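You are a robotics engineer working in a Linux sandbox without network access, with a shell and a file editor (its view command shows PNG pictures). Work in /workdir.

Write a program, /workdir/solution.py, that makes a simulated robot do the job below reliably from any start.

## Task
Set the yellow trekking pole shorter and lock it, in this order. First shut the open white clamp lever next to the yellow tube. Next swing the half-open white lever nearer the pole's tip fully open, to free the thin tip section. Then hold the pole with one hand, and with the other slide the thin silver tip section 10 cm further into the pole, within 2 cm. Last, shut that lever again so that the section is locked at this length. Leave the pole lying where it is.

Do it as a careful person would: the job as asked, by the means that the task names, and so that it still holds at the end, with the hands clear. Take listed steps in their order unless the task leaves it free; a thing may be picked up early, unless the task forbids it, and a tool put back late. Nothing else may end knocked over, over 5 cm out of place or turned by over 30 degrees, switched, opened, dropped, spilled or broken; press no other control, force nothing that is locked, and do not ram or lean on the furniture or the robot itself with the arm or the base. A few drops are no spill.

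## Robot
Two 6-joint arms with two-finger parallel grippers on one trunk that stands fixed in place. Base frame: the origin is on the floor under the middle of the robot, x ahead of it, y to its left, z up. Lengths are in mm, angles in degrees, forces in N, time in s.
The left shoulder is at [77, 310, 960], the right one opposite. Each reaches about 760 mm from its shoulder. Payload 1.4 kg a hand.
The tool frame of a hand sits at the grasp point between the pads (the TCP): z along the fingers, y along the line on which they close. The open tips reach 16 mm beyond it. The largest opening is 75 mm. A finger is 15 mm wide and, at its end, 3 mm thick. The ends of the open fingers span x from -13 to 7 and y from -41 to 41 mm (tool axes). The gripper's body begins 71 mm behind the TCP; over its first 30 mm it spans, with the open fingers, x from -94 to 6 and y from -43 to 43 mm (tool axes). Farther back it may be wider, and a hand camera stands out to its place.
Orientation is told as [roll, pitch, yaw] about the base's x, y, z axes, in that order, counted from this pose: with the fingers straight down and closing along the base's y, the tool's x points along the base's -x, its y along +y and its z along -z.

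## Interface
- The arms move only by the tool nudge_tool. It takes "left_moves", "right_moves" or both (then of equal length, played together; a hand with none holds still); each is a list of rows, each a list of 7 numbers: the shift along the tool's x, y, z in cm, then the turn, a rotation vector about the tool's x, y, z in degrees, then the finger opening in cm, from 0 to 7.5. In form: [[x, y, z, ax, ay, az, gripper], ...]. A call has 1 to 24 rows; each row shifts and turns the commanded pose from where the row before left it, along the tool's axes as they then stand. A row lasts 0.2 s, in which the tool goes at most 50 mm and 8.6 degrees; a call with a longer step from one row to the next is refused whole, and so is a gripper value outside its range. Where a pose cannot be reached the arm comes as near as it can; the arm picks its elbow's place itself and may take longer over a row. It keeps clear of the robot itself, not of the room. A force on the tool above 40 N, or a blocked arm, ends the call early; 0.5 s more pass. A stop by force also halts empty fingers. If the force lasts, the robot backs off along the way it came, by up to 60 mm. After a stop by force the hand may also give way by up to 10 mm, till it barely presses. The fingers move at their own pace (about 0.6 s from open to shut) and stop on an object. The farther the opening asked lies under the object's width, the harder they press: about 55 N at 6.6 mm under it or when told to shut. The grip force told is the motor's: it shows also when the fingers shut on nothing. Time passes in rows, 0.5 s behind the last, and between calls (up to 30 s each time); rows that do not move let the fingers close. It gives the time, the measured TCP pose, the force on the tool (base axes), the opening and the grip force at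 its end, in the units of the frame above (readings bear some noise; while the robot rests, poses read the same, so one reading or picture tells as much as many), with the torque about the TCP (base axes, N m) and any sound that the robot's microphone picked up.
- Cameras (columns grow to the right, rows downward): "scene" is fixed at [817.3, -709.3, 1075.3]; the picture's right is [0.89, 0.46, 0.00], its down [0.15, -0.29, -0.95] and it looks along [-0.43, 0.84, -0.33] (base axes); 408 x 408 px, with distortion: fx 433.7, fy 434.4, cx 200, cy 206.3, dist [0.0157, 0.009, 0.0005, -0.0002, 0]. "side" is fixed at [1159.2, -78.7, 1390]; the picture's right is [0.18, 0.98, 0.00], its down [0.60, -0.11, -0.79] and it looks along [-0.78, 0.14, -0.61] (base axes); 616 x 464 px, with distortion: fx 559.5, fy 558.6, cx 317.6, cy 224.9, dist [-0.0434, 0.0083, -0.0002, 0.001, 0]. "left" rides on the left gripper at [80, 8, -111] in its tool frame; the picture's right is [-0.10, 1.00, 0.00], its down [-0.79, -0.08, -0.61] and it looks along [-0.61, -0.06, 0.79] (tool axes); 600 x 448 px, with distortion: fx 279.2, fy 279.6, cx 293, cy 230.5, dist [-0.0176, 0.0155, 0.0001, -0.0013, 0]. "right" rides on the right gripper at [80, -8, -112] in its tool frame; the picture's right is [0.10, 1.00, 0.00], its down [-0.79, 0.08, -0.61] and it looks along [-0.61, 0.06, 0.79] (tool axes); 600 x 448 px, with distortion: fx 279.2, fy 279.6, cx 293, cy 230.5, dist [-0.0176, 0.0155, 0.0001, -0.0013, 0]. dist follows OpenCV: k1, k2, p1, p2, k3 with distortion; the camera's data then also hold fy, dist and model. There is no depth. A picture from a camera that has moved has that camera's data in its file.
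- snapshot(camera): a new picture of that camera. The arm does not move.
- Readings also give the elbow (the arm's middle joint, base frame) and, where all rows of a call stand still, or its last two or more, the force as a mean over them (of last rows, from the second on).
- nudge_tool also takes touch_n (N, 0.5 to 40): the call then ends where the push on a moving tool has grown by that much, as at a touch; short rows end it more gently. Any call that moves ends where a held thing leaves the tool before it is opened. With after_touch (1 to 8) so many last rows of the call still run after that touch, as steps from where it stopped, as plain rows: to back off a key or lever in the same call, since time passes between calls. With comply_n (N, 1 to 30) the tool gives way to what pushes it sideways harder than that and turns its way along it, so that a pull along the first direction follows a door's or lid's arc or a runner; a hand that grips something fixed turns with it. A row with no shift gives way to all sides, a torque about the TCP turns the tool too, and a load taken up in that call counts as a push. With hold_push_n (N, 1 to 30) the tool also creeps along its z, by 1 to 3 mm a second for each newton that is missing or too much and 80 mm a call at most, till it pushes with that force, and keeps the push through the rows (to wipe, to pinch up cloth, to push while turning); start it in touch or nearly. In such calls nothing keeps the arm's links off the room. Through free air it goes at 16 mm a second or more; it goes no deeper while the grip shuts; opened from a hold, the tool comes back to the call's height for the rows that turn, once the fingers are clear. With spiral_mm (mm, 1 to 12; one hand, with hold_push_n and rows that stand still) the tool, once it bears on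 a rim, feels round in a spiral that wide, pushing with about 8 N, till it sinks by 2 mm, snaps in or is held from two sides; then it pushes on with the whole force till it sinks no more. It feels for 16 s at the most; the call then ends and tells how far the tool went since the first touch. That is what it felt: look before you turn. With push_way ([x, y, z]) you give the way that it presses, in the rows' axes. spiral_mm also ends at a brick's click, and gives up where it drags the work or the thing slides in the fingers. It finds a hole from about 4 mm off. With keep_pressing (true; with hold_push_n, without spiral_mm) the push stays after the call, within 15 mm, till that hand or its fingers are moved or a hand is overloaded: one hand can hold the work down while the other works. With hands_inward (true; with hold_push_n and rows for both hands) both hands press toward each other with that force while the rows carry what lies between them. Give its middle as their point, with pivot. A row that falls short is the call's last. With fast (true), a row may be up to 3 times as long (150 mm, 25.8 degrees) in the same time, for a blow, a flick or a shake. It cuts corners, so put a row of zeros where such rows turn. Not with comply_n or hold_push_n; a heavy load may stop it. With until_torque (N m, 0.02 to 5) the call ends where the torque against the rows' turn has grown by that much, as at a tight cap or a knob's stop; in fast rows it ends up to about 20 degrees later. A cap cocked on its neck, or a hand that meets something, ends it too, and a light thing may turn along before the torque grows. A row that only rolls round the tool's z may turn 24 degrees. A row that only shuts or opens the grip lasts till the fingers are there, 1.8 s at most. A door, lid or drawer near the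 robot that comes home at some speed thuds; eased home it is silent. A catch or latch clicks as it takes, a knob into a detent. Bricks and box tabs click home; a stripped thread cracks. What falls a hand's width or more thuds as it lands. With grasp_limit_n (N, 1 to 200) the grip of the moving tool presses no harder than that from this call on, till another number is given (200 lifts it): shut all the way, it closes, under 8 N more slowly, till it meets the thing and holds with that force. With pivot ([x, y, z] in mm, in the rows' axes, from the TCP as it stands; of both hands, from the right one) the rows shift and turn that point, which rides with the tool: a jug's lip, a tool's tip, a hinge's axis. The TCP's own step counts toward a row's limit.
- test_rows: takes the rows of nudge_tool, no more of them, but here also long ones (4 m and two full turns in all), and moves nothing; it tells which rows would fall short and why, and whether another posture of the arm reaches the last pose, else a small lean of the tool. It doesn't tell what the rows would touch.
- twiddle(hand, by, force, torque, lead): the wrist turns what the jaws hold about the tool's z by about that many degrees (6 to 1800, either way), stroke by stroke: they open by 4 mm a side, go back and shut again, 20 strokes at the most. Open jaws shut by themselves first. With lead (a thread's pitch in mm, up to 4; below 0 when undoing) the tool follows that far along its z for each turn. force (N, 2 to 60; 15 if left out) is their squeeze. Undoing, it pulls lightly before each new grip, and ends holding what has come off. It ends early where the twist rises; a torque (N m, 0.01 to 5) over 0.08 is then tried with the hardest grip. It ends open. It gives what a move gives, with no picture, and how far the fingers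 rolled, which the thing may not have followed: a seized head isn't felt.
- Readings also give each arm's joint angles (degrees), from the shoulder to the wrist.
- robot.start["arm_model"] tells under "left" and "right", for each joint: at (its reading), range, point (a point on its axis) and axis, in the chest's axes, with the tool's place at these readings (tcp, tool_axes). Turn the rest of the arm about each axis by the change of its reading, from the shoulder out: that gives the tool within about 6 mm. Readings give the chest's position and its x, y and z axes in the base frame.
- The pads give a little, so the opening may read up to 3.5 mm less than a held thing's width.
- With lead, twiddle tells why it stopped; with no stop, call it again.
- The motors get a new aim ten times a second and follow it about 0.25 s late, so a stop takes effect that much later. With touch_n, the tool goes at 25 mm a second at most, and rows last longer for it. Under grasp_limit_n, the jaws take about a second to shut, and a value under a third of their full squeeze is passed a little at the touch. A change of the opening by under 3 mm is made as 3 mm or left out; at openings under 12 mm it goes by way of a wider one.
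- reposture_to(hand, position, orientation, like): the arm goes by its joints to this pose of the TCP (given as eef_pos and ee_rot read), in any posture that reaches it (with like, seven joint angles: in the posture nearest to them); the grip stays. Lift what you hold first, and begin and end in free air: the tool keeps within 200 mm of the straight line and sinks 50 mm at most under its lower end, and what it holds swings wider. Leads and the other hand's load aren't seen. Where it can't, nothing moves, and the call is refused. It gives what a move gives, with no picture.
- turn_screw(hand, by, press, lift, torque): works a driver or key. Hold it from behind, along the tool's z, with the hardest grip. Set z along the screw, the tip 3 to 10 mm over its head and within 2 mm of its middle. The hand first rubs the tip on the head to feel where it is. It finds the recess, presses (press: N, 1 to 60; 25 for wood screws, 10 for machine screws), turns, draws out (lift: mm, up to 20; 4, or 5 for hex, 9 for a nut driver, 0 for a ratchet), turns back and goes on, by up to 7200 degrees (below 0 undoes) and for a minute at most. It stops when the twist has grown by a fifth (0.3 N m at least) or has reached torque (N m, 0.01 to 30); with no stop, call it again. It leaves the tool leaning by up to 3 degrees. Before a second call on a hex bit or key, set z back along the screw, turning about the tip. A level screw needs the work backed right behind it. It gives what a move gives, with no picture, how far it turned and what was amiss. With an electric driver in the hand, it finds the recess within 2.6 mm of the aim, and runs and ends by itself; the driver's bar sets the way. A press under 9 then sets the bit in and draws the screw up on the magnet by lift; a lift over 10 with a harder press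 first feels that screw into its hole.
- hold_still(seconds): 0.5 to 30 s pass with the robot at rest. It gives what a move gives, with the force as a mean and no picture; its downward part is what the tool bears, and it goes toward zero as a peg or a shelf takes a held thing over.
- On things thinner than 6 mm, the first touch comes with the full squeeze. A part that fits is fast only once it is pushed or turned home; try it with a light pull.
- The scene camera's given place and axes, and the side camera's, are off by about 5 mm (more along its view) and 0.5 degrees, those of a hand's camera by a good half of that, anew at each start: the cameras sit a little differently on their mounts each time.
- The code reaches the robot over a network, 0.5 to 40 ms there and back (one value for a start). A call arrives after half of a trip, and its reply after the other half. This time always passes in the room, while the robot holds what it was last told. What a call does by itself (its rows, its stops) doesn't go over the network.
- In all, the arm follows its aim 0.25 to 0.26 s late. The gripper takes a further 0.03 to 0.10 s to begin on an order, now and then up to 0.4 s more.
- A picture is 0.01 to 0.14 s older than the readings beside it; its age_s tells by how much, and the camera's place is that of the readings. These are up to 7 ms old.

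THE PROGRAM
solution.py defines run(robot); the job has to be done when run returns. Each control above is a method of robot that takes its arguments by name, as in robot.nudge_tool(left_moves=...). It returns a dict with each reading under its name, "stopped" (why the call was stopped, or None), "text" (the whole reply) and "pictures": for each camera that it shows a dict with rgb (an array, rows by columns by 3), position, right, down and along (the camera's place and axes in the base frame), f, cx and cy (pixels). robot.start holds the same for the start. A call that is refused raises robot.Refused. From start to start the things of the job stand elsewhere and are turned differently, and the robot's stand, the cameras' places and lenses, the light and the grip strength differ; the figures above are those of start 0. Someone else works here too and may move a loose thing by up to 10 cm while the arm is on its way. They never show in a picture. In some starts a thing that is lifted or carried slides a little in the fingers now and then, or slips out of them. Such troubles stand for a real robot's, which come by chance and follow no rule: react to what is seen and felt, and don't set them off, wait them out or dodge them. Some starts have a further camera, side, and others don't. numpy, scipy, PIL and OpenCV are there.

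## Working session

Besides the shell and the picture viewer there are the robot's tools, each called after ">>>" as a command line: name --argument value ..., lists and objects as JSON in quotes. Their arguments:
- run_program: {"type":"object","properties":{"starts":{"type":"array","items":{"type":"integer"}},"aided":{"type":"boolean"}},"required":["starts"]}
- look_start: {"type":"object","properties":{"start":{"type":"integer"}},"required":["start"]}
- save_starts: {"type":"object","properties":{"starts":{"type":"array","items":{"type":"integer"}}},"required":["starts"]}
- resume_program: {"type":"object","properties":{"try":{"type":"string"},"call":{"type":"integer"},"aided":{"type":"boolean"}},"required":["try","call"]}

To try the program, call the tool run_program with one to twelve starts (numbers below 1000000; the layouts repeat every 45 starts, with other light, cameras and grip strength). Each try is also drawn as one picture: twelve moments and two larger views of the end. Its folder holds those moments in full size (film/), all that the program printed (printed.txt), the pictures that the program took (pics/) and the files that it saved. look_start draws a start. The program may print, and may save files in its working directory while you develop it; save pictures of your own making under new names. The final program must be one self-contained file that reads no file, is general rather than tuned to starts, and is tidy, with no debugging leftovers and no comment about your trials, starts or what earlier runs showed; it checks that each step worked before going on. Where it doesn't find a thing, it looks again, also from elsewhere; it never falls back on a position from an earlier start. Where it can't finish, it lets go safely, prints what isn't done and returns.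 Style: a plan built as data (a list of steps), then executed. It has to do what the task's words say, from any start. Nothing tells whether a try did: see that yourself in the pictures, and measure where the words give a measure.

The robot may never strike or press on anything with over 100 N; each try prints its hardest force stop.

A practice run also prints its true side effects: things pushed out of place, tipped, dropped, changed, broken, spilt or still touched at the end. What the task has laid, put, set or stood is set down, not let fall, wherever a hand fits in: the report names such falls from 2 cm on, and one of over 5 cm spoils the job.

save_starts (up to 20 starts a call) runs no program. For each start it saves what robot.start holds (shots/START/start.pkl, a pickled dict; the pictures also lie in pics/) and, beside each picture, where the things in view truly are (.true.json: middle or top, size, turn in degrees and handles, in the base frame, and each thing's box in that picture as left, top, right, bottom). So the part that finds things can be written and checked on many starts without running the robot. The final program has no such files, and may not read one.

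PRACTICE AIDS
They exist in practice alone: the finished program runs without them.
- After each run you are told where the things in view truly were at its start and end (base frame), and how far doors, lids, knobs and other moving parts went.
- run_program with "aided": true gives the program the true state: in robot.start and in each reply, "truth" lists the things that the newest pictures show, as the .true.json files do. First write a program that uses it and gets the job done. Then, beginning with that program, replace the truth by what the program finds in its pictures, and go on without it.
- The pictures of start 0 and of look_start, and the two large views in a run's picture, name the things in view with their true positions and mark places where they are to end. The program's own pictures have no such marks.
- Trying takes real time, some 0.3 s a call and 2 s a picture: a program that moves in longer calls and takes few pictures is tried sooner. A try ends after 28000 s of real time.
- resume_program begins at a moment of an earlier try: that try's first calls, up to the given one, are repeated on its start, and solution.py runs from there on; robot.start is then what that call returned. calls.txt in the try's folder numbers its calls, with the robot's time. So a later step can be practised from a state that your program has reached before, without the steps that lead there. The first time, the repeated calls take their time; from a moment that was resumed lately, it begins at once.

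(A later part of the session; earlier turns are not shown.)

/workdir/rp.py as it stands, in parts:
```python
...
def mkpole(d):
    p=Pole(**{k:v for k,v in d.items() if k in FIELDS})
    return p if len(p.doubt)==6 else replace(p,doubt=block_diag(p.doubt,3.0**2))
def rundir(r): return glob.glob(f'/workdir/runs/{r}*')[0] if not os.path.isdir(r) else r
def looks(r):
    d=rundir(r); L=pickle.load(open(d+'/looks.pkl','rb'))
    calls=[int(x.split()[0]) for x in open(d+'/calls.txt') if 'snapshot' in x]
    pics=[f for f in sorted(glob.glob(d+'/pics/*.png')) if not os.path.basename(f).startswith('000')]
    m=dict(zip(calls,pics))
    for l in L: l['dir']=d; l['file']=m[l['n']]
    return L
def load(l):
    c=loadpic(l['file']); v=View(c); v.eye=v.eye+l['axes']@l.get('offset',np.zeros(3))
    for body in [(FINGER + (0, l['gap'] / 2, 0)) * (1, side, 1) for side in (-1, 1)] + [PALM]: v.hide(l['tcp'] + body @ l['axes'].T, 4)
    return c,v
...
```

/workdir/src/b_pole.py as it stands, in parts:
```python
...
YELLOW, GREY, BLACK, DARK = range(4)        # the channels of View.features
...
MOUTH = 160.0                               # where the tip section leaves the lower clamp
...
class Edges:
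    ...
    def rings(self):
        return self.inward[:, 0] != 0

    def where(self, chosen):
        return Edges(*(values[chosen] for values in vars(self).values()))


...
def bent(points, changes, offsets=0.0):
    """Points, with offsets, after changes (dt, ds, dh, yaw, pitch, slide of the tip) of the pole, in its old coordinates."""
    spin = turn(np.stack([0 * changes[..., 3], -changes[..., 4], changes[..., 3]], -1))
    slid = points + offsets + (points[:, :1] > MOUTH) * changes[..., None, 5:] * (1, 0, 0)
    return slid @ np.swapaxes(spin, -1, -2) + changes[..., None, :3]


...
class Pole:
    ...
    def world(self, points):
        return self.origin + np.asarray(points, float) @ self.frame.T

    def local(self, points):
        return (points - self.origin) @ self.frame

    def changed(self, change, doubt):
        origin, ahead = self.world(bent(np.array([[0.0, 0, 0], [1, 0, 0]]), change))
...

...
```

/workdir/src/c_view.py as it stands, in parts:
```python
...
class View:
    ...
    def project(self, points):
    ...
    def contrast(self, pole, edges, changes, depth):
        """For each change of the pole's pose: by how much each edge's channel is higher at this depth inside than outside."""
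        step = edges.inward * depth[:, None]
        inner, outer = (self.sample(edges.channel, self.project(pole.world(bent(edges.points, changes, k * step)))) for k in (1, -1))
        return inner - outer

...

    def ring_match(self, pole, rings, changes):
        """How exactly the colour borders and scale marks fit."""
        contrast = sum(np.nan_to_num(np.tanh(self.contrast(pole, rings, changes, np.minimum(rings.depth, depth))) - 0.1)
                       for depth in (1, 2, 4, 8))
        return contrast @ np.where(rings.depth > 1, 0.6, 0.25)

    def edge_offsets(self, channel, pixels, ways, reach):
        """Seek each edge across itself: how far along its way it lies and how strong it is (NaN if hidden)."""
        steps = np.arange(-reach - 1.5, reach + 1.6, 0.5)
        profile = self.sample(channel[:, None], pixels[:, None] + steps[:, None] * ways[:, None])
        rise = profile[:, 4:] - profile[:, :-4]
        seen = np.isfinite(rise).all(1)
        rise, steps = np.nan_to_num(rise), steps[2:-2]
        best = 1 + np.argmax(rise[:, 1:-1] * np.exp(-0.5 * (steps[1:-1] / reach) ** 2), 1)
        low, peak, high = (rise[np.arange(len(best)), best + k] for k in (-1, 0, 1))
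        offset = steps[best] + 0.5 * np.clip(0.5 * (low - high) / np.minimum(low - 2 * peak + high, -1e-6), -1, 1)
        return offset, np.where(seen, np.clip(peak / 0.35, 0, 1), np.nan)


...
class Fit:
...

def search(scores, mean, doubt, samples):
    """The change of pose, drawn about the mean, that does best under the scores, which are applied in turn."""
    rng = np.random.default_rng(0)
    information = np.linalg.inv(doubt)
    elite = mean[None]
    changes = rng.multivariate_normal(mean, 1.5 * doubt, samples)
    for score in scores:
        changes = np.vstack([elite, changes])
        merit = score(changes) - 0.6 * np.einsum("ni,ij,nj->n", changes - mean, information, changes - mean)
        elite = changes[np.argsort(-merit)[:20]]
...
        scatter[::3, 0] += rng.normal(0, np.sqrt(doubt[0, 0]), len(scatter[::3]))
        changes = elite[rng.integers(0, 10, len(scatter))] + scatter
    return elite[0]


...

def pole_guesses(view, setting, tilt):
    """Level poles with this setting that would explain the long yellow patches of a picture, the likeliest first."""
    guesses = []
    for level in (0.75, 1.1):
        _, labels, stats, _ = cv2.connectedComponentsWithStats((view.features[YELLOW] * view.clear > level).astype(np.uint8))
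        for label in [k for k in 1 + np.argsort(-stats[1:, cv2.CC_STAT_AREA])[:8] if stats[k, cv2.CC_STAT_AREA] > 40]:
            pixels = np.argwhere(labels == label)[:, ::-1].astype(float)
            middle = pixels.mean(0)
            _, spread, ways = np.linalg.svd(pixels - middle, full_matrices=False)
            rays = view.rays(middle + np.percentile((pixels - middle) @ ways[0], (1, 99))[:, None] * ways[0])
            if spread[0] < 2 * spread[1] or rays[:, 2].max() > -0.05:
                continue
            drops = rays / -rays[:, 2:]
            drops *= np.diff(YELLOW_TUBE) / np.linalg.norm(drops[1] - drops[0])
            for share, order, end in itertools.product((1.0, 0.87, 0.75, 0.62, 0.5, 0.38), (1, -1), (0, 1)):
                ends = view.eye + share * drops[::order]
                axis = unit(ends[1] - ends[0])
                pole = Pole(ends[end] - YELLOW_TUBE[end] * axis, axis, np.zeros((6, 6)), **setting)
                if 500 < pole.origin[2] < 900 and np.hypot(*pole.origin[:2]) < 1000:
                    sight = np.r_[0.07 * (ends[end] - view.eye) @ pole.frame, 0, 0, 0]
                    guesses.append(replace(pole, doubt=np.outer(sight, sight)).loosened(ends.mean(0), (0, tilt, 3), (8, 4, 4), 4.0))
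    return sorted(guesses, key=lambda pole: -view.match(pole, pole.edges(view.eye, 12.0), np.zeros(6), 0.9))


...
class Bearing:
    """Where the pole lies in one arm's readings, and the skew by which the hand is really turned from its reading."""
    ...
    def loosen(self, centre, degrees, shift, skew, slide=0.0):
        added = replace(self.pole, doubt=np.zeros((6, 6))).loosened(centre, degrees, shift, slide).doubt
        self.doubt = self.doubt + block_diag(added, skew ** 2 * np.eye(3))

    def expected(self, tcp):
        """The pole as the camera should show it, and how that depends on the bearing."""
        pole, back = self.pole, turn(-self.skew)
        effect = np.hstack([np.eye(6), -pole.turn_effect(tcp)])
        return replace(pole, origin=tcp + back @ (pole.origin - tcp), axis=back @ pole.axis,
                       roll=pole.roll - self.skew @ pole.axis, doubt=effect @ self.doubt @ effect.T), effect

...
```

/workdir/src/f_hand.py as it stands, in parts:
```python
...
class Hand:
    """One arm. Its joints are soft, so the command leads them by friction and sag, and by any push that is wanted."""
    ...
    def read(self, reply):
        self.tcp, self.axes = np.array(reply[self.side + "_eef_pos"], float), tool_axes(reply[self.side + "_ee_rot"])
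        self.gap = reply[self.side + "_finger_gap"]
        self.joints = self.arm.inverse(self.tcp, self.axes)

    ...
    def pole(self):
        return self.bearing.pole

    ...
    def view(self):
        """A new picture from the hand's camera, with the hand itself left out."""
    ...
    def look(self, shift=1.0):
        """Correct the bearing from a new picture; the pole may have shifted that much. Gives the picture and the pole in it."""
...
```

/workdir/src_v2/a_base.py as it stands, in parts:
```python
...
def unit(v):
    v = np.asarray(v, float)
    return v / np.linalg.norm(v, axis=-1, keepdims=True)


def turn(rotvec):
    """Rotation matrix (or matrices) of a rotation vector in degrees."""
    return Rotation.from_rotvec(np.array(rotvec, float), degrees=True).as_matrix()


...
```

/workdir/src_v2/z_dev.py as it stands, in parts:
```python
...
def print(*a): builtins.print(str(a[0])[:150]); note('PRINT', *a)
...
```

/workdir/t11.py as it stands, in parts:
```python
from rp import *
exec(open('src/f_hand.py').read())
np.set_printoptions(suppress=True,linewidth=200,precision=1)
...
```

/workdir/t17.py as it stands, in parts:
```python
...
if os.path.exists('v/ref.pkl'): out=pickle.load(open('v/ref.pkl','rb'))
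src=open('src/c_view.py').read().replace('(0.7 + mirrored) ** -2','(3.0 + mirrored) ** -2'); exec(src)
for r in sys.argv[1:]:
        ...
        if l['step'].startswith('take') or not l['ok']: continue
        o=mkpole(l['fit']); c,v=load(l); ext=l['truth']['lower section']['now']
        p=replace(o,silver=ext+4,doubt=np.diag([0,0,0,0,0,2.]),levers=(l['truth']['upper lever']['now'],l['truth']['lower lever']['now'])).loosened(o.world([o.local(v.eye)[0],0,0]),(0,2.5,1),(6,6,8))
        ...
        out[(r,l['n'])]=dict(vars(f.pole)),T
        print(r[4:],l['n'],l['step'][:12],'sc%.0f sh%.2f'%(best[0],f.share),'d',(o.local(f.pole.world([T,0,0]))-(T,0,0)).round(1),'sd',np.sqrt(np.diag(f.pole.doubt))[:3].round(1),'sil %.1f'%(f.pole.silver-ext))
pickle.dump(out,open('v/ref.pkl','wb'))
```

```bash
cd /workdir; python - <<'EOF'
def sub(f, a, b, n=1):
    s = open(f).read(); assert s.count(a) == n, (f, a, s.count(a)); open(f, 'w').write(s.replace(a, b))
sub('rp.py', "glob.glob(f'/workdir/runs/{r}*')[0] if not os.path.isdir(r) else r", "f'/workdir/runs/{r}' if not os.path.isdir(r) else r")
f='src/c_view.py'
s=open(f).read()
a=s.index('    def ring_match('); b=s.index('    def edge_offsets(')
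s=s[:a]+'''    def ring_score(self, pole, rings, base):
        """A function that tells how exactly the colour borders and scale marks fit, for changes with the base's outline."""
        shifts = np.linspace(-60, 60, 481)
        table = sum(np.nan_to_num(np.tanh(self.contrast(pole, rings, base + np.outer(shifts, np.eye(6)[0]), np.minimum(rings.depth, depth))) - 0.1)
                    for depth in (1, 2, 4, 8)) * np.where(rings.depth > 1, 0.6, 0.3)
        eye = pole.local(self.eye)
        front, start = eye * (0, 1, 1), bent(rings.points, base) - eye

        def score(changes):
            rays = bent(rings.points, changes) - eye
            apparent = rays[..., 0] * (start @ front) / (rays @ front) - start[:, 0]
            rows = np.round(np.interp(apparent, shifts[[0, -1]], (0, len(shifts) - 1))).astype(int)
            return table[rows, np.arange(len(start))].sum(1)
        return score

'''+s[b:]
a=s.index('def search('); b=s.index('def pole_guesses(')
s=s[:a]+'''def search(scores, mean, doubt, samples, hint):
    """The change, drawn about the mean, that does best under the scores, which are applied in turn. The hint is tried too."""
    rng = np.random.default_rng(0)
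    information = np.linalg.inv(doubt)
    elite = np.array([mean, hint])
    changes = np.vstack([rng.multivariate_normal(mean, 1.5 * doubt, samples), rng.multivariate_normal(hint, 0.1 * doubt, samples // 4)])
    for score in scores:
        changes = np.vstack([elite, changes])
        merit = score(changes) - 0.6 * np.einsum("ni,ij,nj->n", changes - mean, information, changes - mean)
        elite = changes[np.argsort(-merit)[:20]]
        scatter = rng.multivariate_normal(0 * mean, 0.5 * np.cov(elite.T) + 0.002 * doubt, samples // 3)
        scatter[::2] *= 0.3
        scatter[::3, 0] += rng.normal(0, np.sqrt(doubt[0, 0]), len(scatter[::3]))
        changes = elite[rng.integers(0, 10, len(scatter))] + scatter
    return elite[0]


def align_edges(view, pole, edges, change, reaches):
    """Least-squares fit of the edges to the picture's. Gives the change, its covariance and how well each was found.

    Each side of each kind of tube may look thinner than it is: blur does that, and bare metal mirrors the table.
    """
    eye = pole.local(view.eye)
    across = np.cross(np.eye(3)[0], unit(eye * (0, 1, 1)))
    scale = view.focal[0] / np.linalg.norm(edges.points - eye, axis=1)
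    sides = [side * edges.inward @ across > 0.5 for side in (-1, 1)]
    thinning = np.column_stack([side * (edges.channel == channel) for channel in (YELLOW, GREY, BLACK) for side in sides]
                               + [side * (edges.channel == GREY) * (np.sign(edges.points[:, 0] - MOUTH) == part) * scale
                                  for part in (-1, 1) for side in sides])
    mirrored = 0.6 * (1 + np.array([-1, 1, -1, 1]) * across[2]) ** 2
    mean = np.r_[np.zeros(6), np.full(6, 0.1), 0.7 * mirrored]
    prior = block_diag(np.linalg.inv(pole.doubt), np.eye(6) / 0.7 ** 2, np.diag((0.4 + mirrored) ** -2))
    state = np.r_[change, mean[6:]]
    for reach in reaches:
        nudged = view.project(pole.world(bent(edges.points, state[:6] + 0.05 * np.eye(7, 6, -1))))
        ways = unit(view.project(pole.world(bent(edges.points, state[:6], 0.5 * edges.inward))) - nudged[0] + 1e-9)
        jacobian = np.hstack([((nudged[1:] - nudged[0]) * ways).sum(-1).T / 0.05, thinning])
        offset, strength = view.edge_offsets(edges.channel, nudged[0] + (thinning @ state[6:])[:, None] * ways, ways, reach)
        step = np.zeros(len(state))
        for _ in range(4):
            miss = offset - jacobian @ step
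            weight = np.where(edges.rings, 0.25, 0.1) * np.nan_to_num(strength) * edges.sharpness / (1 + (miss / (0.4 * reach)) ** 2) ** 2
            information = prior + jacobian.T @ (weight[:, None] * jacobian)
            step = np.linalg.solve(information, jacobian.T @ (weight * offset) + prior @ (mean - state))
        state = state + step
    return state[:6], np.linalg.inv(information)[:6, :6], strength * (np.abs(miss) < 1.5)


def fit_pole(view, pole, samples=1200):
    """Fit the pole to a picture, with its present doubt as the prior: roughly, then across itself, then along itself."""
    rough = pole.edges(view.eye, 12.0)
    scores = [partial(view.match, pole, rough, width=width) for width in (0.9, 0.9, 0.9, 0.7, 0.5, 0.35)]
    change = search(scores, np.zeros(6), pole.doubt, samples, np.zeros(6))
    edges = pole.changed(change * (1, 1, 1, 1, 1, 0), pole.doubt).edges(view.eye, 5.0)
    edges = edges.where(edges.sharpness > 0)
    outline = align_edges(view, pole, edges.where(~edges.rings), change, (5, 4, 3))[0]
    across = np.cross(np.eye(3)[0], unit(pole.local(view.eye) * (0, 1, 1)))[1:]
    sideways = np.array([[0, *across, 0, 0, 0], [0, 0, 0, *across, 0]])
    gain = pole.doubt @ sideways.T @ np.linalg.inv(sideways @ pole.doubt @ sideways.T + np.diag([0.1, 0.03]) ** 2)
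    change = search([view.ring_score(pole, edges.where(edges.rings), outline)] * 6, gain @ sideways @ outline,
                    pole.doubt - gain @ sideways @ pole.doubt, 6 * samples, outline)
    change, doubt, found = align_edges(view, pole, edges, change, (2.5, 2, 2, 2))
    fitted = pole.changed(change, doubt)
    match = view.match(fitted, fitted.edges(view.eye, 12.0), np.zeros(6), 0.6)
    return Fit(fitted, change, match, np.nansum(found) / max(np.isfinite(found).sum(), 40), np.nansum(found[edges.channel == YELLOW]))


'''+s[b:]
open(f,'w').write(s)
EOF
cat > t18.py <<'EOF'
# replay the bearing filter over a run's looks with the present code
from rp import *
import sys, types
exec(open('src/f_hand.py').read())
def note(*a): pass
VERB='-v' in sys.argv
allinn=[]
for r in [a for a in sys.argv[1:] if a[0]!='-']:
    H={}; prev={}
    for l in looks(r):
        if not l['ok']: continue
        c,v=load(l); pr=mkpole(l['prior']); ext=l['truth']['lower section']['now']
        fresh=np.sqrt(pr.doubt[0,0])>14.5 and np.sqrt(pr.doubt[3,3])>3.2 and abs(pr.roll)<1e-6
        if fresh or l['side'] not in H:
            h=types.SimpleNamespace(side=l['side'],last_look=None); h.bearing=Bearing(replace(pr,doubt=np.diag([50,50,50,.3,.1,16.]),roll=0.,silver=pr.silver-1)); H[l['side']]=h; h.ext=ext
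        h=H[l['side']]; h.tcp,h.axes=l['tcp'],l['axes']; h.view=lambda v=v: v
        h.bearing.pole=replace(h.bearing.pole,levers=pr.levers,bare_from=pr.bare_from)
        if abs(ext-h.ext)>5: h.bearing.pole=replace(h.bearing.pole,silver=pr.silver); h.bearing.loosen(h.tcp,0,0,0,6); h.ext=ext
        exp=h.bearing.expected(h.tcp)[0]; t0=time.time()
        try: _,p=Hand.look(h,3 if l.get('lever') is not None else 2)
        except Failure as e: print(r,l['n'],'FAIL'); continue
        T=147 if 'lower' in l['step'] else 300 if 'slide' in l['step'] else 0
        if np.isinf(pr.bare_from): T=-220
        o=mkpole(l['fit']); e=p.edges(v.eye,5.); e=e.where(e.rings&(e.sharpness>0)); sc=v.ring_score(p,e,np.zeros(6))(np.zeros((1,6)))[0]
        inn=exp.local(p.world([T,0,0]))-(T,0,0)
        allinn.append((*inn,sc,fresh))
        if VERB: print(r[4:],l['n'],l['step'][:14],'sc%.0f'%sc,'inn',inn.round(1),'vs run',(o.local(p.world([T,0,0]))-(T,0,0)).round(1),'sil %.1f'%(p.silver-ext),'skew',(h.bearing.skew@p.frame).round(1),'%.1fs'%(time.time()-t0))
A=np.array(allinn); A=A[A[:,4]==0]; print('n',len(A),'median |inn|',np.median(np.abs(A[:,:3]),0).round(2),'rms',np.sqrt((A[:,:3]**2).mean(0)).round(2),'score',A[:,3].mean().round(2))
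EOF
export OMP_NUM_THREADS=1; (python -W ignore t18.py -v 018_start10 018_start1 > v/o2.txt 2>&1 &) ; time python -W ignore t18.py -v 018_start27 2>&1 | cut -c1-150 | tail -28; sleep 20; cut -c1-150 v/o2.txt | awk '{print}' | grep -E "open|slide|median|FAIL|Err"
```

```text
start27 161 shut the upper sc37 inn [ 0.2  0.1 -2. ] vs run [-0.6 -0.2 -0.2] sil 3.6 skew [-0.7 -2.8  0. ] 1.0s
start27 190 shut the upper sc21 inn [-1.   2.4  0.4] vs run [-0.8 -0.4 -0.4] sil 3.6 skew [-0.6 -2.7 -0.2] 0.8s
start27 192 shut the upper sc41 inn [ 0.1 -1.9 -0.5] vs run [-0.5  0.  -0.1] sil 3.6 skew [-0.5 -2.7 -0.3] 0.7s
start27 195 open the lower sc37 inn [-2.7  1.3 -4.9] vs run [ 2.2 -2.5  8.6] sil 3.7 skew [-0.6 -2.5 -0.6] 1.0s
start27 198 open the lower sc50 inn [ 2.9 -0.8 -3. ] vs run [ 5.8 -2.9 13.7] sil 3.7 skew [-1.5 -2.2 -1.1] 1.0s
start27 215 open the lower sc51 inn [-3.3 -1.7  2.8] vs run [ 7.7 -3.3 15.5] sil 3.7 skew [-1.8 -2.2 -0.9] 1.2s
start27 220 open the lower sc56 inn [-0.2  0.5  0.2] vs run [13.  -1.1 12.4] sil 3.7 skew [-1.8 -2.3 -0.8] 1.2s
start27 223 slide the tip  sc14 inn [ 2.6 -2.3 -1.8] vs run [ 8.8 -0.1  8.2] sil 3.7 skew [-1.4 -1.9 -0.6] 1.1s
start27 229 slide the tip  sc13 inn [ 1.2 -0.2 -0.2] vs run [6.3 0.3 6.2] sil 3.7 skew [-1.5 -1.7 -0.7] 1.3s
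start27 235 slide the tip  sc7 inn [-0.3  0.9  0.7] vs run [3.9 0.3 4.5] sil 3.7 skew [-0.9 -1.6 -0.6] 1.1s
start27 242 slide the tip  sc2 inn [0.3 0.5 0.2] vs run [1.8 0.3 3.4] sil 3.7 skew [-0.6 -1.6 -0.6] 1.1s
start27 282 slide the tip  sc23 inn [-1.5  0.1 -1.2] vs run [ 1.8 -0.7  2.6] sil 2.5 skew [-0.5 -1.9 -1.1] 0.8s
start27 284 shut the lower sc35 inn [-4.   3.9  3. ] vs run [ 4.1 -3.5  8.2] sil 3.2 skew [-1.1 -2.3  0. ] 0.8s
start27 286 shut the lower sc35 inn [ 0.9  0.2 -1.3] vs run [ 4.6 -2.   7.1] sil 3.3 skew [-1.3 -2.5 -0.2] 0.6s
start27 301 shut the lower sc34 inn [-0.4  0.6 -2.3] vs run [ 1.6 -0.6  5.7] sil 3.3 skew [-1.2 -2.9 -0.5] 0.7s
start27 303 shut the lower sc47 inn [-0.6  0.6 -0.1] vs run [ 2.3 -0.3  4.9] sil 3.3 skew [-1.2 -2.9 -0.5] 0.8s
start27 340 shut the lower sc9 inn [-1.7  8.1 -7.7] vs run [-1.1  0.1 -1.4] sil 1.3 skew [-0.4  0.   1. ] 0.7s
start27 342 shut the lower sc9 inn [-2.7 -0.3 -0. ] vs run [-1.  -0.  -1.4] sil 1.3 skew [-0.5  0.2  1. ] 0.8s
start27 345 shut the lower sc8 inn [-1.5 -0.7  1.3] vs run [ 0.   0.2 -0.6] sil 1.3 skew [-0.7  0.6  1.1] 0.6s
start27 356 shut the lower sc27 inn [-12.3   8.2   6.1] vs run [-0.4 -0.6 -1.1] sil 3.4 skew [-0.5 -2.7 -0.8] 0.7s
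start27 358 shut the lower sc33 inn [-3.1 -0.7 -0.1] vs run [-1.9 -2.3 -2.6] sil 3.3 skew [-0.6 -2.9 -0.4] 0.5s
start27 369 shut the lower sc30 inn [ 0.5  1.2 -0.2] vs run [-0.6 -1.  -1.9] sil 3.3 skew [-0.8 -3.  -0.6] 0.7s
start27 371 shut the lower sc33 inn [-1.7 -2.4 -0.7] vs run [-2.5 -2.1 -2.9] sil 3.3 skew [-1.1 -3.  -0.6] 0.8s
start27 397 shut the lower sc34 inn [ 0.1  0.3 -0.8] vs run [-2.3 -1.9 -2.6] sil 3.4 skew [-1.1 -2.9 -0.6] 0.6s
start27 399 shut the lower sc37 inn [-0.3  3.1  0.9] vs run [0.6 0.5 0.6] sil 3.3 skew [-1.2 -2.9 -0.9] 0.6s
start27 422 shut the lower sc34 inn [ 0.2 -2.7 -0.5] vs run [0.1 0.1 0.1] sil 3.3 skew [-1.2 -2.8 -1. ] 0.6s
start27 424 shut the lower sc37 inn [-0.2  2.6  0.7] vs run [0.8 1.  1.4] sil 3.3 skew [-1.4 -2.8 -1.2] 0.6s
n 38 median |inn| [1.03 0.77 0.82] rms [1.64 1.75 1.85] score 26.67
start10 91 open the lower sc23 inn [-1.2 -0.7 -2.6] vs run [-0.1  0.3 -1.1] sil 3.7 skew [1.5 0.7 4.6] 1.1s
start10 93 open the lower sc42 inn [-3.9  0.5  2.2] vs run [ 0.2 -0.5  0.6] sil 3.7 skew [1.8 0.7 4.8] 1.0s
start10 105 open the lower sc47 inn [ 0.2  0.3 -0.1] vs run [ 1.1 -0.9  1.8] sil 3.7 skew [1.8 0.6 4.8] 0.9s
start10 107 open the lower sc34 inn [ 5.   0.8 -1.3] vs run [-0.  -0.7  0.6] sil 3.7 skew [1.7 0.7 4.8] 0.9s
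start10 109 slide the tip  sc11 inn [-3.  -4.6  2.7] vs run [ 1.6 -0.1 -0.5] sil 3.7 skew [2.1 0.5 4.3] 1.0s
start10 111 slide the tip  sc9 inn [-3.6  0.8  3.4] vs run [ 2.2 -0.   0.6] sil 3.7 skew [ 2.6 -0.1  4.5] 1.0s
start10 113 slide the tip  sc15 inn [ 3.  -1.9 -3.1] vs run [ 3.4 -0.1  1.5] sil 3.6 skew [ 2.8 -0.2  4.7] 1.1s
start10 115 slide the tip  sc9 inn [ 1.1  0.4 -0.8] vs run [ 4.6 -0.2  1.1] sil 3.6 skew [ 3.  -0.5  4.7] 1.1s
start10 118 slide the tip  sc6 inn [ 0.1  0.6 -0.1] vs run [6.6 1.  2. ] sil 3.6 skew [ 3.1 -0.6  4.9] 1.1s
start10 146 slide the tip  sc20 inn [ 1.3  0.2 -3.1] vs run [ 2.5 -0.   1.9] sil 4.4 skew [ 3.1 -0.6  4.7] 0.7s
start1 99 open the lower sc38 inn [ 4.7 -4.1 -4.8] vs run [-0.7  0.2 -1.1] sil 3.7 skew [ 1.8 -1.1  1.8] 1.6s
start1 101 open the lower sc35 inn [ 1.7  1.2 -0.7] vs run [0.8 0.7 0.8] sil 3.7 skew [ 1.8 -1.   1.8] 1.3s
start1 113 open the lower sc39 inn [ 0.2  0.  -1. ] vs run [1.3 0.9 1.3] sil 3.6 skew [ 1.6 -1.1  1.8] 1.2s
start1 115 open the lower sc42 inn [-3.1  0.1 -1.2] vs run [0.8 0.5 1.9] sil 3.6 skew [ 1.7 -1.4  1.7] 1.0s
start1 117 slide the tip  sc13 inn [ 8.5  1.2 -3.4] vs run [9.7 1.7 7.4] sil 3.5 skew [1.7 0.3 2.2] 1.2s
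start1 119 slide the tip  sc19 inn [-0.7  0.3  0.7] vs run [11.3  1.8  9.4] sil 3.5 skew [1.6 0.4 2.1] 1.0s
start1 122 slide the tip  sc11 inn [0.3 1.  0.4] vs run [12.   2.5  7.1] sil 3.5 skew [ 2.4 -0.   2. ] 1.1s
start1 126 slide the tip  sc17 inn [-0.7  2.   0.1] vs run [10.9  3.1  7. ] sil 3.5 skew [2.8 0.2 2. ] 0.8s
start1 159 slide the tip  sc23 inn [-1.5 -3.2 -1.5] vs run [7.5 3.  9.3] sil 2.1 skew [ 3.5 -0.2  2.4] 0.6s
n 53 median |inn| [2.63 0.95 1.05] rms [3.3  1.9  1.96] score 25.93
real	0m41.488s
user	0m37.180s
sys	0m1.271s
```

```bash
cd /workdir && ls && wc -l src/*.py && cat build.sh key.sh && cat src/a_base.py src/b_pole.py
```

```text
build.sh
dv.py
e1.py
e2.py
e3.py
e4.py
e5.py
e6.py
key.sh
kin.py
lib0.py
mm.py
mont.py
pics
rp.py
runs
shots
solution.py
src
src_v1
src_v2
start0
summ.py
t1.py
t10.py
t11.py
t12.py
t13.py
t14.py
t15.py
t16.py
t17.py
t18.py
t2.py
t3.py
t4.py
t5.py
t6.py
t7.py
t8.py
t9.py
v
   40 src/a_base.py
  139 src/b_pole.py
  302 src/c_view.py
  119 src/d_arm.py
  126 src/e_stance.py
  183 src/f_hand.py
  320 src/g_job.py
   65 src/z_dev.py
 1294 total
#!/bin/bash
cd /workdir; cat src/[a-g]_*.py > solution.py
if [ "$1" != final ]; then cat src/z_dev.py >> solution.py; fi
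python -c "import ast;ast.parse(open('solution.py').read())"
#!/bin/bash
for d in /workdir/runs/$1_*; do echo "# $(basename $d)"; grep -E "${2:-TOUCH|SLID|SILVER|NOT}|FAIL|LOOSE|!!|Error|PRINT [CNT][^h]|SOUND" $d/log.txt | cut -c1-130; done
"""Shorten the yellow trekking pole by 10 cm and lock it again.

One hand holds the pole down by its yellow tube while the other works the levers and the
tip section. Lengths are in mm, angles in degrees and forces in N.
"""
import itertools
from copy import copy
from dataclasses import dataclass, replace
from functools import cached_property, partial

import cv2
import numpy as np
from scipy.linalg import block_diag
from scipy.spatial.transform import Rotation

UP = np.array([0.0, 0.0, 1.0])


class Failure(Exception):
    """A step could not be done."""


def unit(v):
    v = np.asarray(v, float)
    return v / np.linalg.norm(v, axis=-1, keepdims=True)


def turn(rotvec):
    """Rotation matrix (or matrices) of a rotation vector in degrees."""
    return Rotation.from_rotvec(np.array(rotvec, float), degrees=True).as_matrix()


def rotvec(matrix):
    return Rotation.from_matrix(matrix).as_rotvec(degrees=True)


def tool_axes(roll_pitch_yaw):
    """The tool's axes, as columns, from an orientation as the robot tells it."""
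    return Rotation.from_euler("xyz", roll_pitch_yaw, degrees=True).as_matrix() @ np.diag([-1.0, 1.0, -1.0])


# ---------------------------------------------------------------- the pole
# Pole coordinates: t runs along the axis from the upper lever towards the tip, s sideways
# (the way the levers shut) and h upwards.

YELLOW, GREY, BLACK, DARK = range(4)        # the channels of View.features
YELLOW_TUBE = (-278.0, -71.0)
YELLOW_WIDTH, TIP_WIDTH = 18.0, 14.0
UPPER, LOWER = 0, 1
LEVER_PLACES = (0.0, 147.0)
LEVER_OPEN = 110.0
PIVOT = np.array([-17.3, 12.0])
BLADE = np.array([                          # s and h from the pivot when shut, half thickness, half width
    [0, 0, 4.3, 10.5], [6, 2.6, 2.2, 9.3], [12, 4.0, 1.8, 8.4], [18, 4.2, 1.7, 8.6], [24, 2.6, 1.6, 8.8], [31, -1.6, 1.4, 8.0]])
MOUTH = 160.0                               # where the tip section leaves the lower clamp
PARTS = [                                   # look, from t, to t, radius there and there, how sharp the outline is
    (BLACK, -465, -315, 15.0, 14.0, 0),
    (BLACK, -315, -278, 12.0, 11.5, 1),
    (YELLOW, -278, -88, 9.0, 9.0, 1),
    (BLACK, -58, -26, 9.0, 9.0, 1),
    (BLACK, -26, -9, 10.5, 13.2, 1),
    (BLACK, -9, 12, 13.2, 13.2, 1),
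    (GREY, 13, 120.5, 8.0, 8.0, 1),
    (BLACK, 120.5, 138, 9.5, 12.2, 1),
    (BLACK, 138, 159, 12.2, 12.2, 1),
]
FERRULE = [(0, 14, 8.0, 8.0), (14, 70, 6.5, 4.0)]
RINGS = [                                   # channel, t, its side, radius before and after, clear run, sharpness
    (YELLOW, -278.0, 1, 11.5, 9.0, 30, 2.0),
    (YELLOW, YELLOW_TUBE[1], -1, 9.0, 9.0, 30, 0.5),
    (DARK, 13.0, -1, 12.5, 8.0, 20, 2.0),
    (DARK, 120.5, 1, 8.0, 9.5, 14, 3.0),
    (DARK, MOUTH, -1, 11.5, 7.0, 20, 2.0),
]
MIDDLE_MARKS = (18.5, 43.5, 68.5)           # the lines of the scale on the middle section
LAST_MARK, MARK_SPACING = 48.0, 25.0        # those on the tip section, counted from its ferrule
ZIGZAG = ((-75, 105), (-13, 13))            # the yellow ends in a slant: angle from the top, and shift along t


@dataclass
class Edges:
    """Points on outlines and colour borders, in pole coordinates."""
    points: np.ndarray
    inward: np.ndarray                      # towards the side where the channel is high
    channel: np.ndarray
    depth: np.ndarray                       # how far both sides keep their look
    sharpness: np.ndarray                   # how exactly the place is known

    @property
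    def rings(self):
        return self.inward[:, 0] != 0

    def where(self, chosen):
        return Edges(*(values[chosen] for values in vars(self).values()))


def blade_points(angle):
    """The lever's middle line (s, h) at this angle."""
    c, s = np.cos(np.radians(angle)), np.sin(np.radians(angle))
    return PIVOT + BLADE[:, :2] @ np.array([[c, s], [-s, c]])


def bent(points, changes, offsets=0.0):
    """Points, with offsets, after changes (dt, ds, dh, yaw, pitch, slide of the tip) of the pole, in its old coordinates."""
    spin = turn(np.stack([0 * changes[..., 3], -changes[..., 4], changes[..., 3]], -1))
    slid = points + offsets + (points[:, :1] > MOUTH) * changes[..., None, 5:] * (1, 0, 0)
    return slid @ np.swapaxes(spin, -1, -2) + changes[..., None, :3]


@dataclass(frozen=True)
class Pole:
    """Where the pole is believed to lie and how it is set."""
    origin: np.ndarray
    axis: np.ndarray
    doubt: np.ndarray                       # covariance of dt, ds, dh, yaw, pitch and slide
    silver: float = 204.0                   # length of the tip section's bare tube
    levers: tuple = (LEVER_OPEN, LEVER_OPEN / 2)
    roll: float = 0.0
    bare_from: float = -np.inf              # before this t a hand may cover it

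    @cached_property
    def frame(self):
        side = unit(np.cross(UP, self.axis))
        return turn(self.roll * self.axis) @ np.column_stack([self.axis, side, np.cross(self.axis, side)])

    def world(self, points):
        return self.origin + np.asarray(points, float) @ self.frame.T

    def local(self, points):
        return (points - self.origin) @ self.frame

    def changed(self, change, doubt):
        origin, ahead = self.world(bent(np.array([[0.0, 0, 0], [1, 0, 0]]), change))
        return replace(self, origin=origin, axis=ahead - origin, silver=self.silver + change[5], doubt=doubt)

    def turn_effect(self, centre):
        """The change of pose for each degree that the pole is turned about the centre, about the base's axes."""
        shifts = np.cross(np.radians(np.eye(3)), self.origin - centre) @ self.frame
        return np.vstack([shifts.T, self.frame[:, 2], -self.frame[:, 1], np.zeros(3)])

    def loosened(self, centre, degrees, shift, slide=0.0):
        """The same pole, less sure by a turn about the centre, a shift (each one size, or one for t, s and h) and a slide."""
        effect = np.hstack([np.eye(6, 3) * shift, self.turn_effect(centre) @ self.frame * degrees, np.eye(6, 1, -5) * slide])
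        return replace(self, doubt=self.doubt + effect @ effect.T)

    def edges(self, eye, spacing):
        """The edges that are seen from the eye, clear of the levers, their lugs and the holding hand."""
        eye = self.local(eye)
        along, front = np.eye(3)[0], unit(eye * (0, 1, 1))
        across = np.cross(along, front)
        end = MOUTH + self.silver
        parts = PARTS + [(GREY, MOUTH, end, 7.0, 7.0, 1)]
        parts += [(GREY, end + t0, end + t1, r0, r1, 0) for t0, t1, r0, r1 in FERRULE]
        rows = []
        for channel, t0, t1, r0, r1, sharpness in parts:
            for t in np.arange(t0 + spacing / 2, t1, spacing):
                r = np.interp(t, (t0, t1), (r0, r1))
                rows += [[*(t * along + side * r * across), *(-side * across), channel, r, sharpness] for side in (-1, 1)]
        marks = [(t, 8.0) for t in MIDDLE_MARKS] + [(t, 7.0) for t in np.arange(end - LAST_MARK, MOUTH + 4, -MARK_SPACING)]
        rings = RINGS + [(DARK, end, 1, 7.0, 8.0, 14, 0.5)]
        rings += [(DARK, t - 0.7 * side, side, r, r, 0.9, 1.0) for t, r in marks for side in (-1, 1)]
        for channel, t, side, before, after, run, sharpness in rings:
            r = before if eye[0] < t else after
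            for u in np.linspace(-0.6, 0.6, 5) * min(before, after):
                point = t * along + u * across + np.sqrt(r * r - u * u) * front
                around = np.degrees(np.arctan2(point[1], point[2]))
                if t == YELLOW_TUBE[1]:
                    point[0] += np.interp(around, *ZIGZAG, period=360)
                if run > 1 or abs(around) < 45:
                    rows.append([*point, *(side * along), channel, run, sharpness])
        rows = np.array(rows)
        balls = np.array([[t, *point, 10.0] for t, angle in zip(LEVER_PLACES, self.levers)
                          for point in [(PIVOT[0], 0.0), *blade_points(angle)[::2], blade_points(angle)[-1]]])
        passing = np.linalg.norm(np.cross(balls[:, :3] - eye, unit(rows[:, :3] - eye)[:, None]), axis=-1)
        behind = (balls[:, :3] - eye) @ unit(rows[:, :3] - eye).T > np.linalg.norm(rows[:, :3] - eye, axis=1)
        clear = (passing > balls[:, 3]) | (behind.T & (rows[:, 3:4] != 0))
        rows = rows[clear.all(1) & (rows[:, 0] > self.bare_from)]
        return Edges(rows[:, :3], rows[:, 3:6], rows[:, 6].astype(int), rows[:, 7], rows[:, 8])
```

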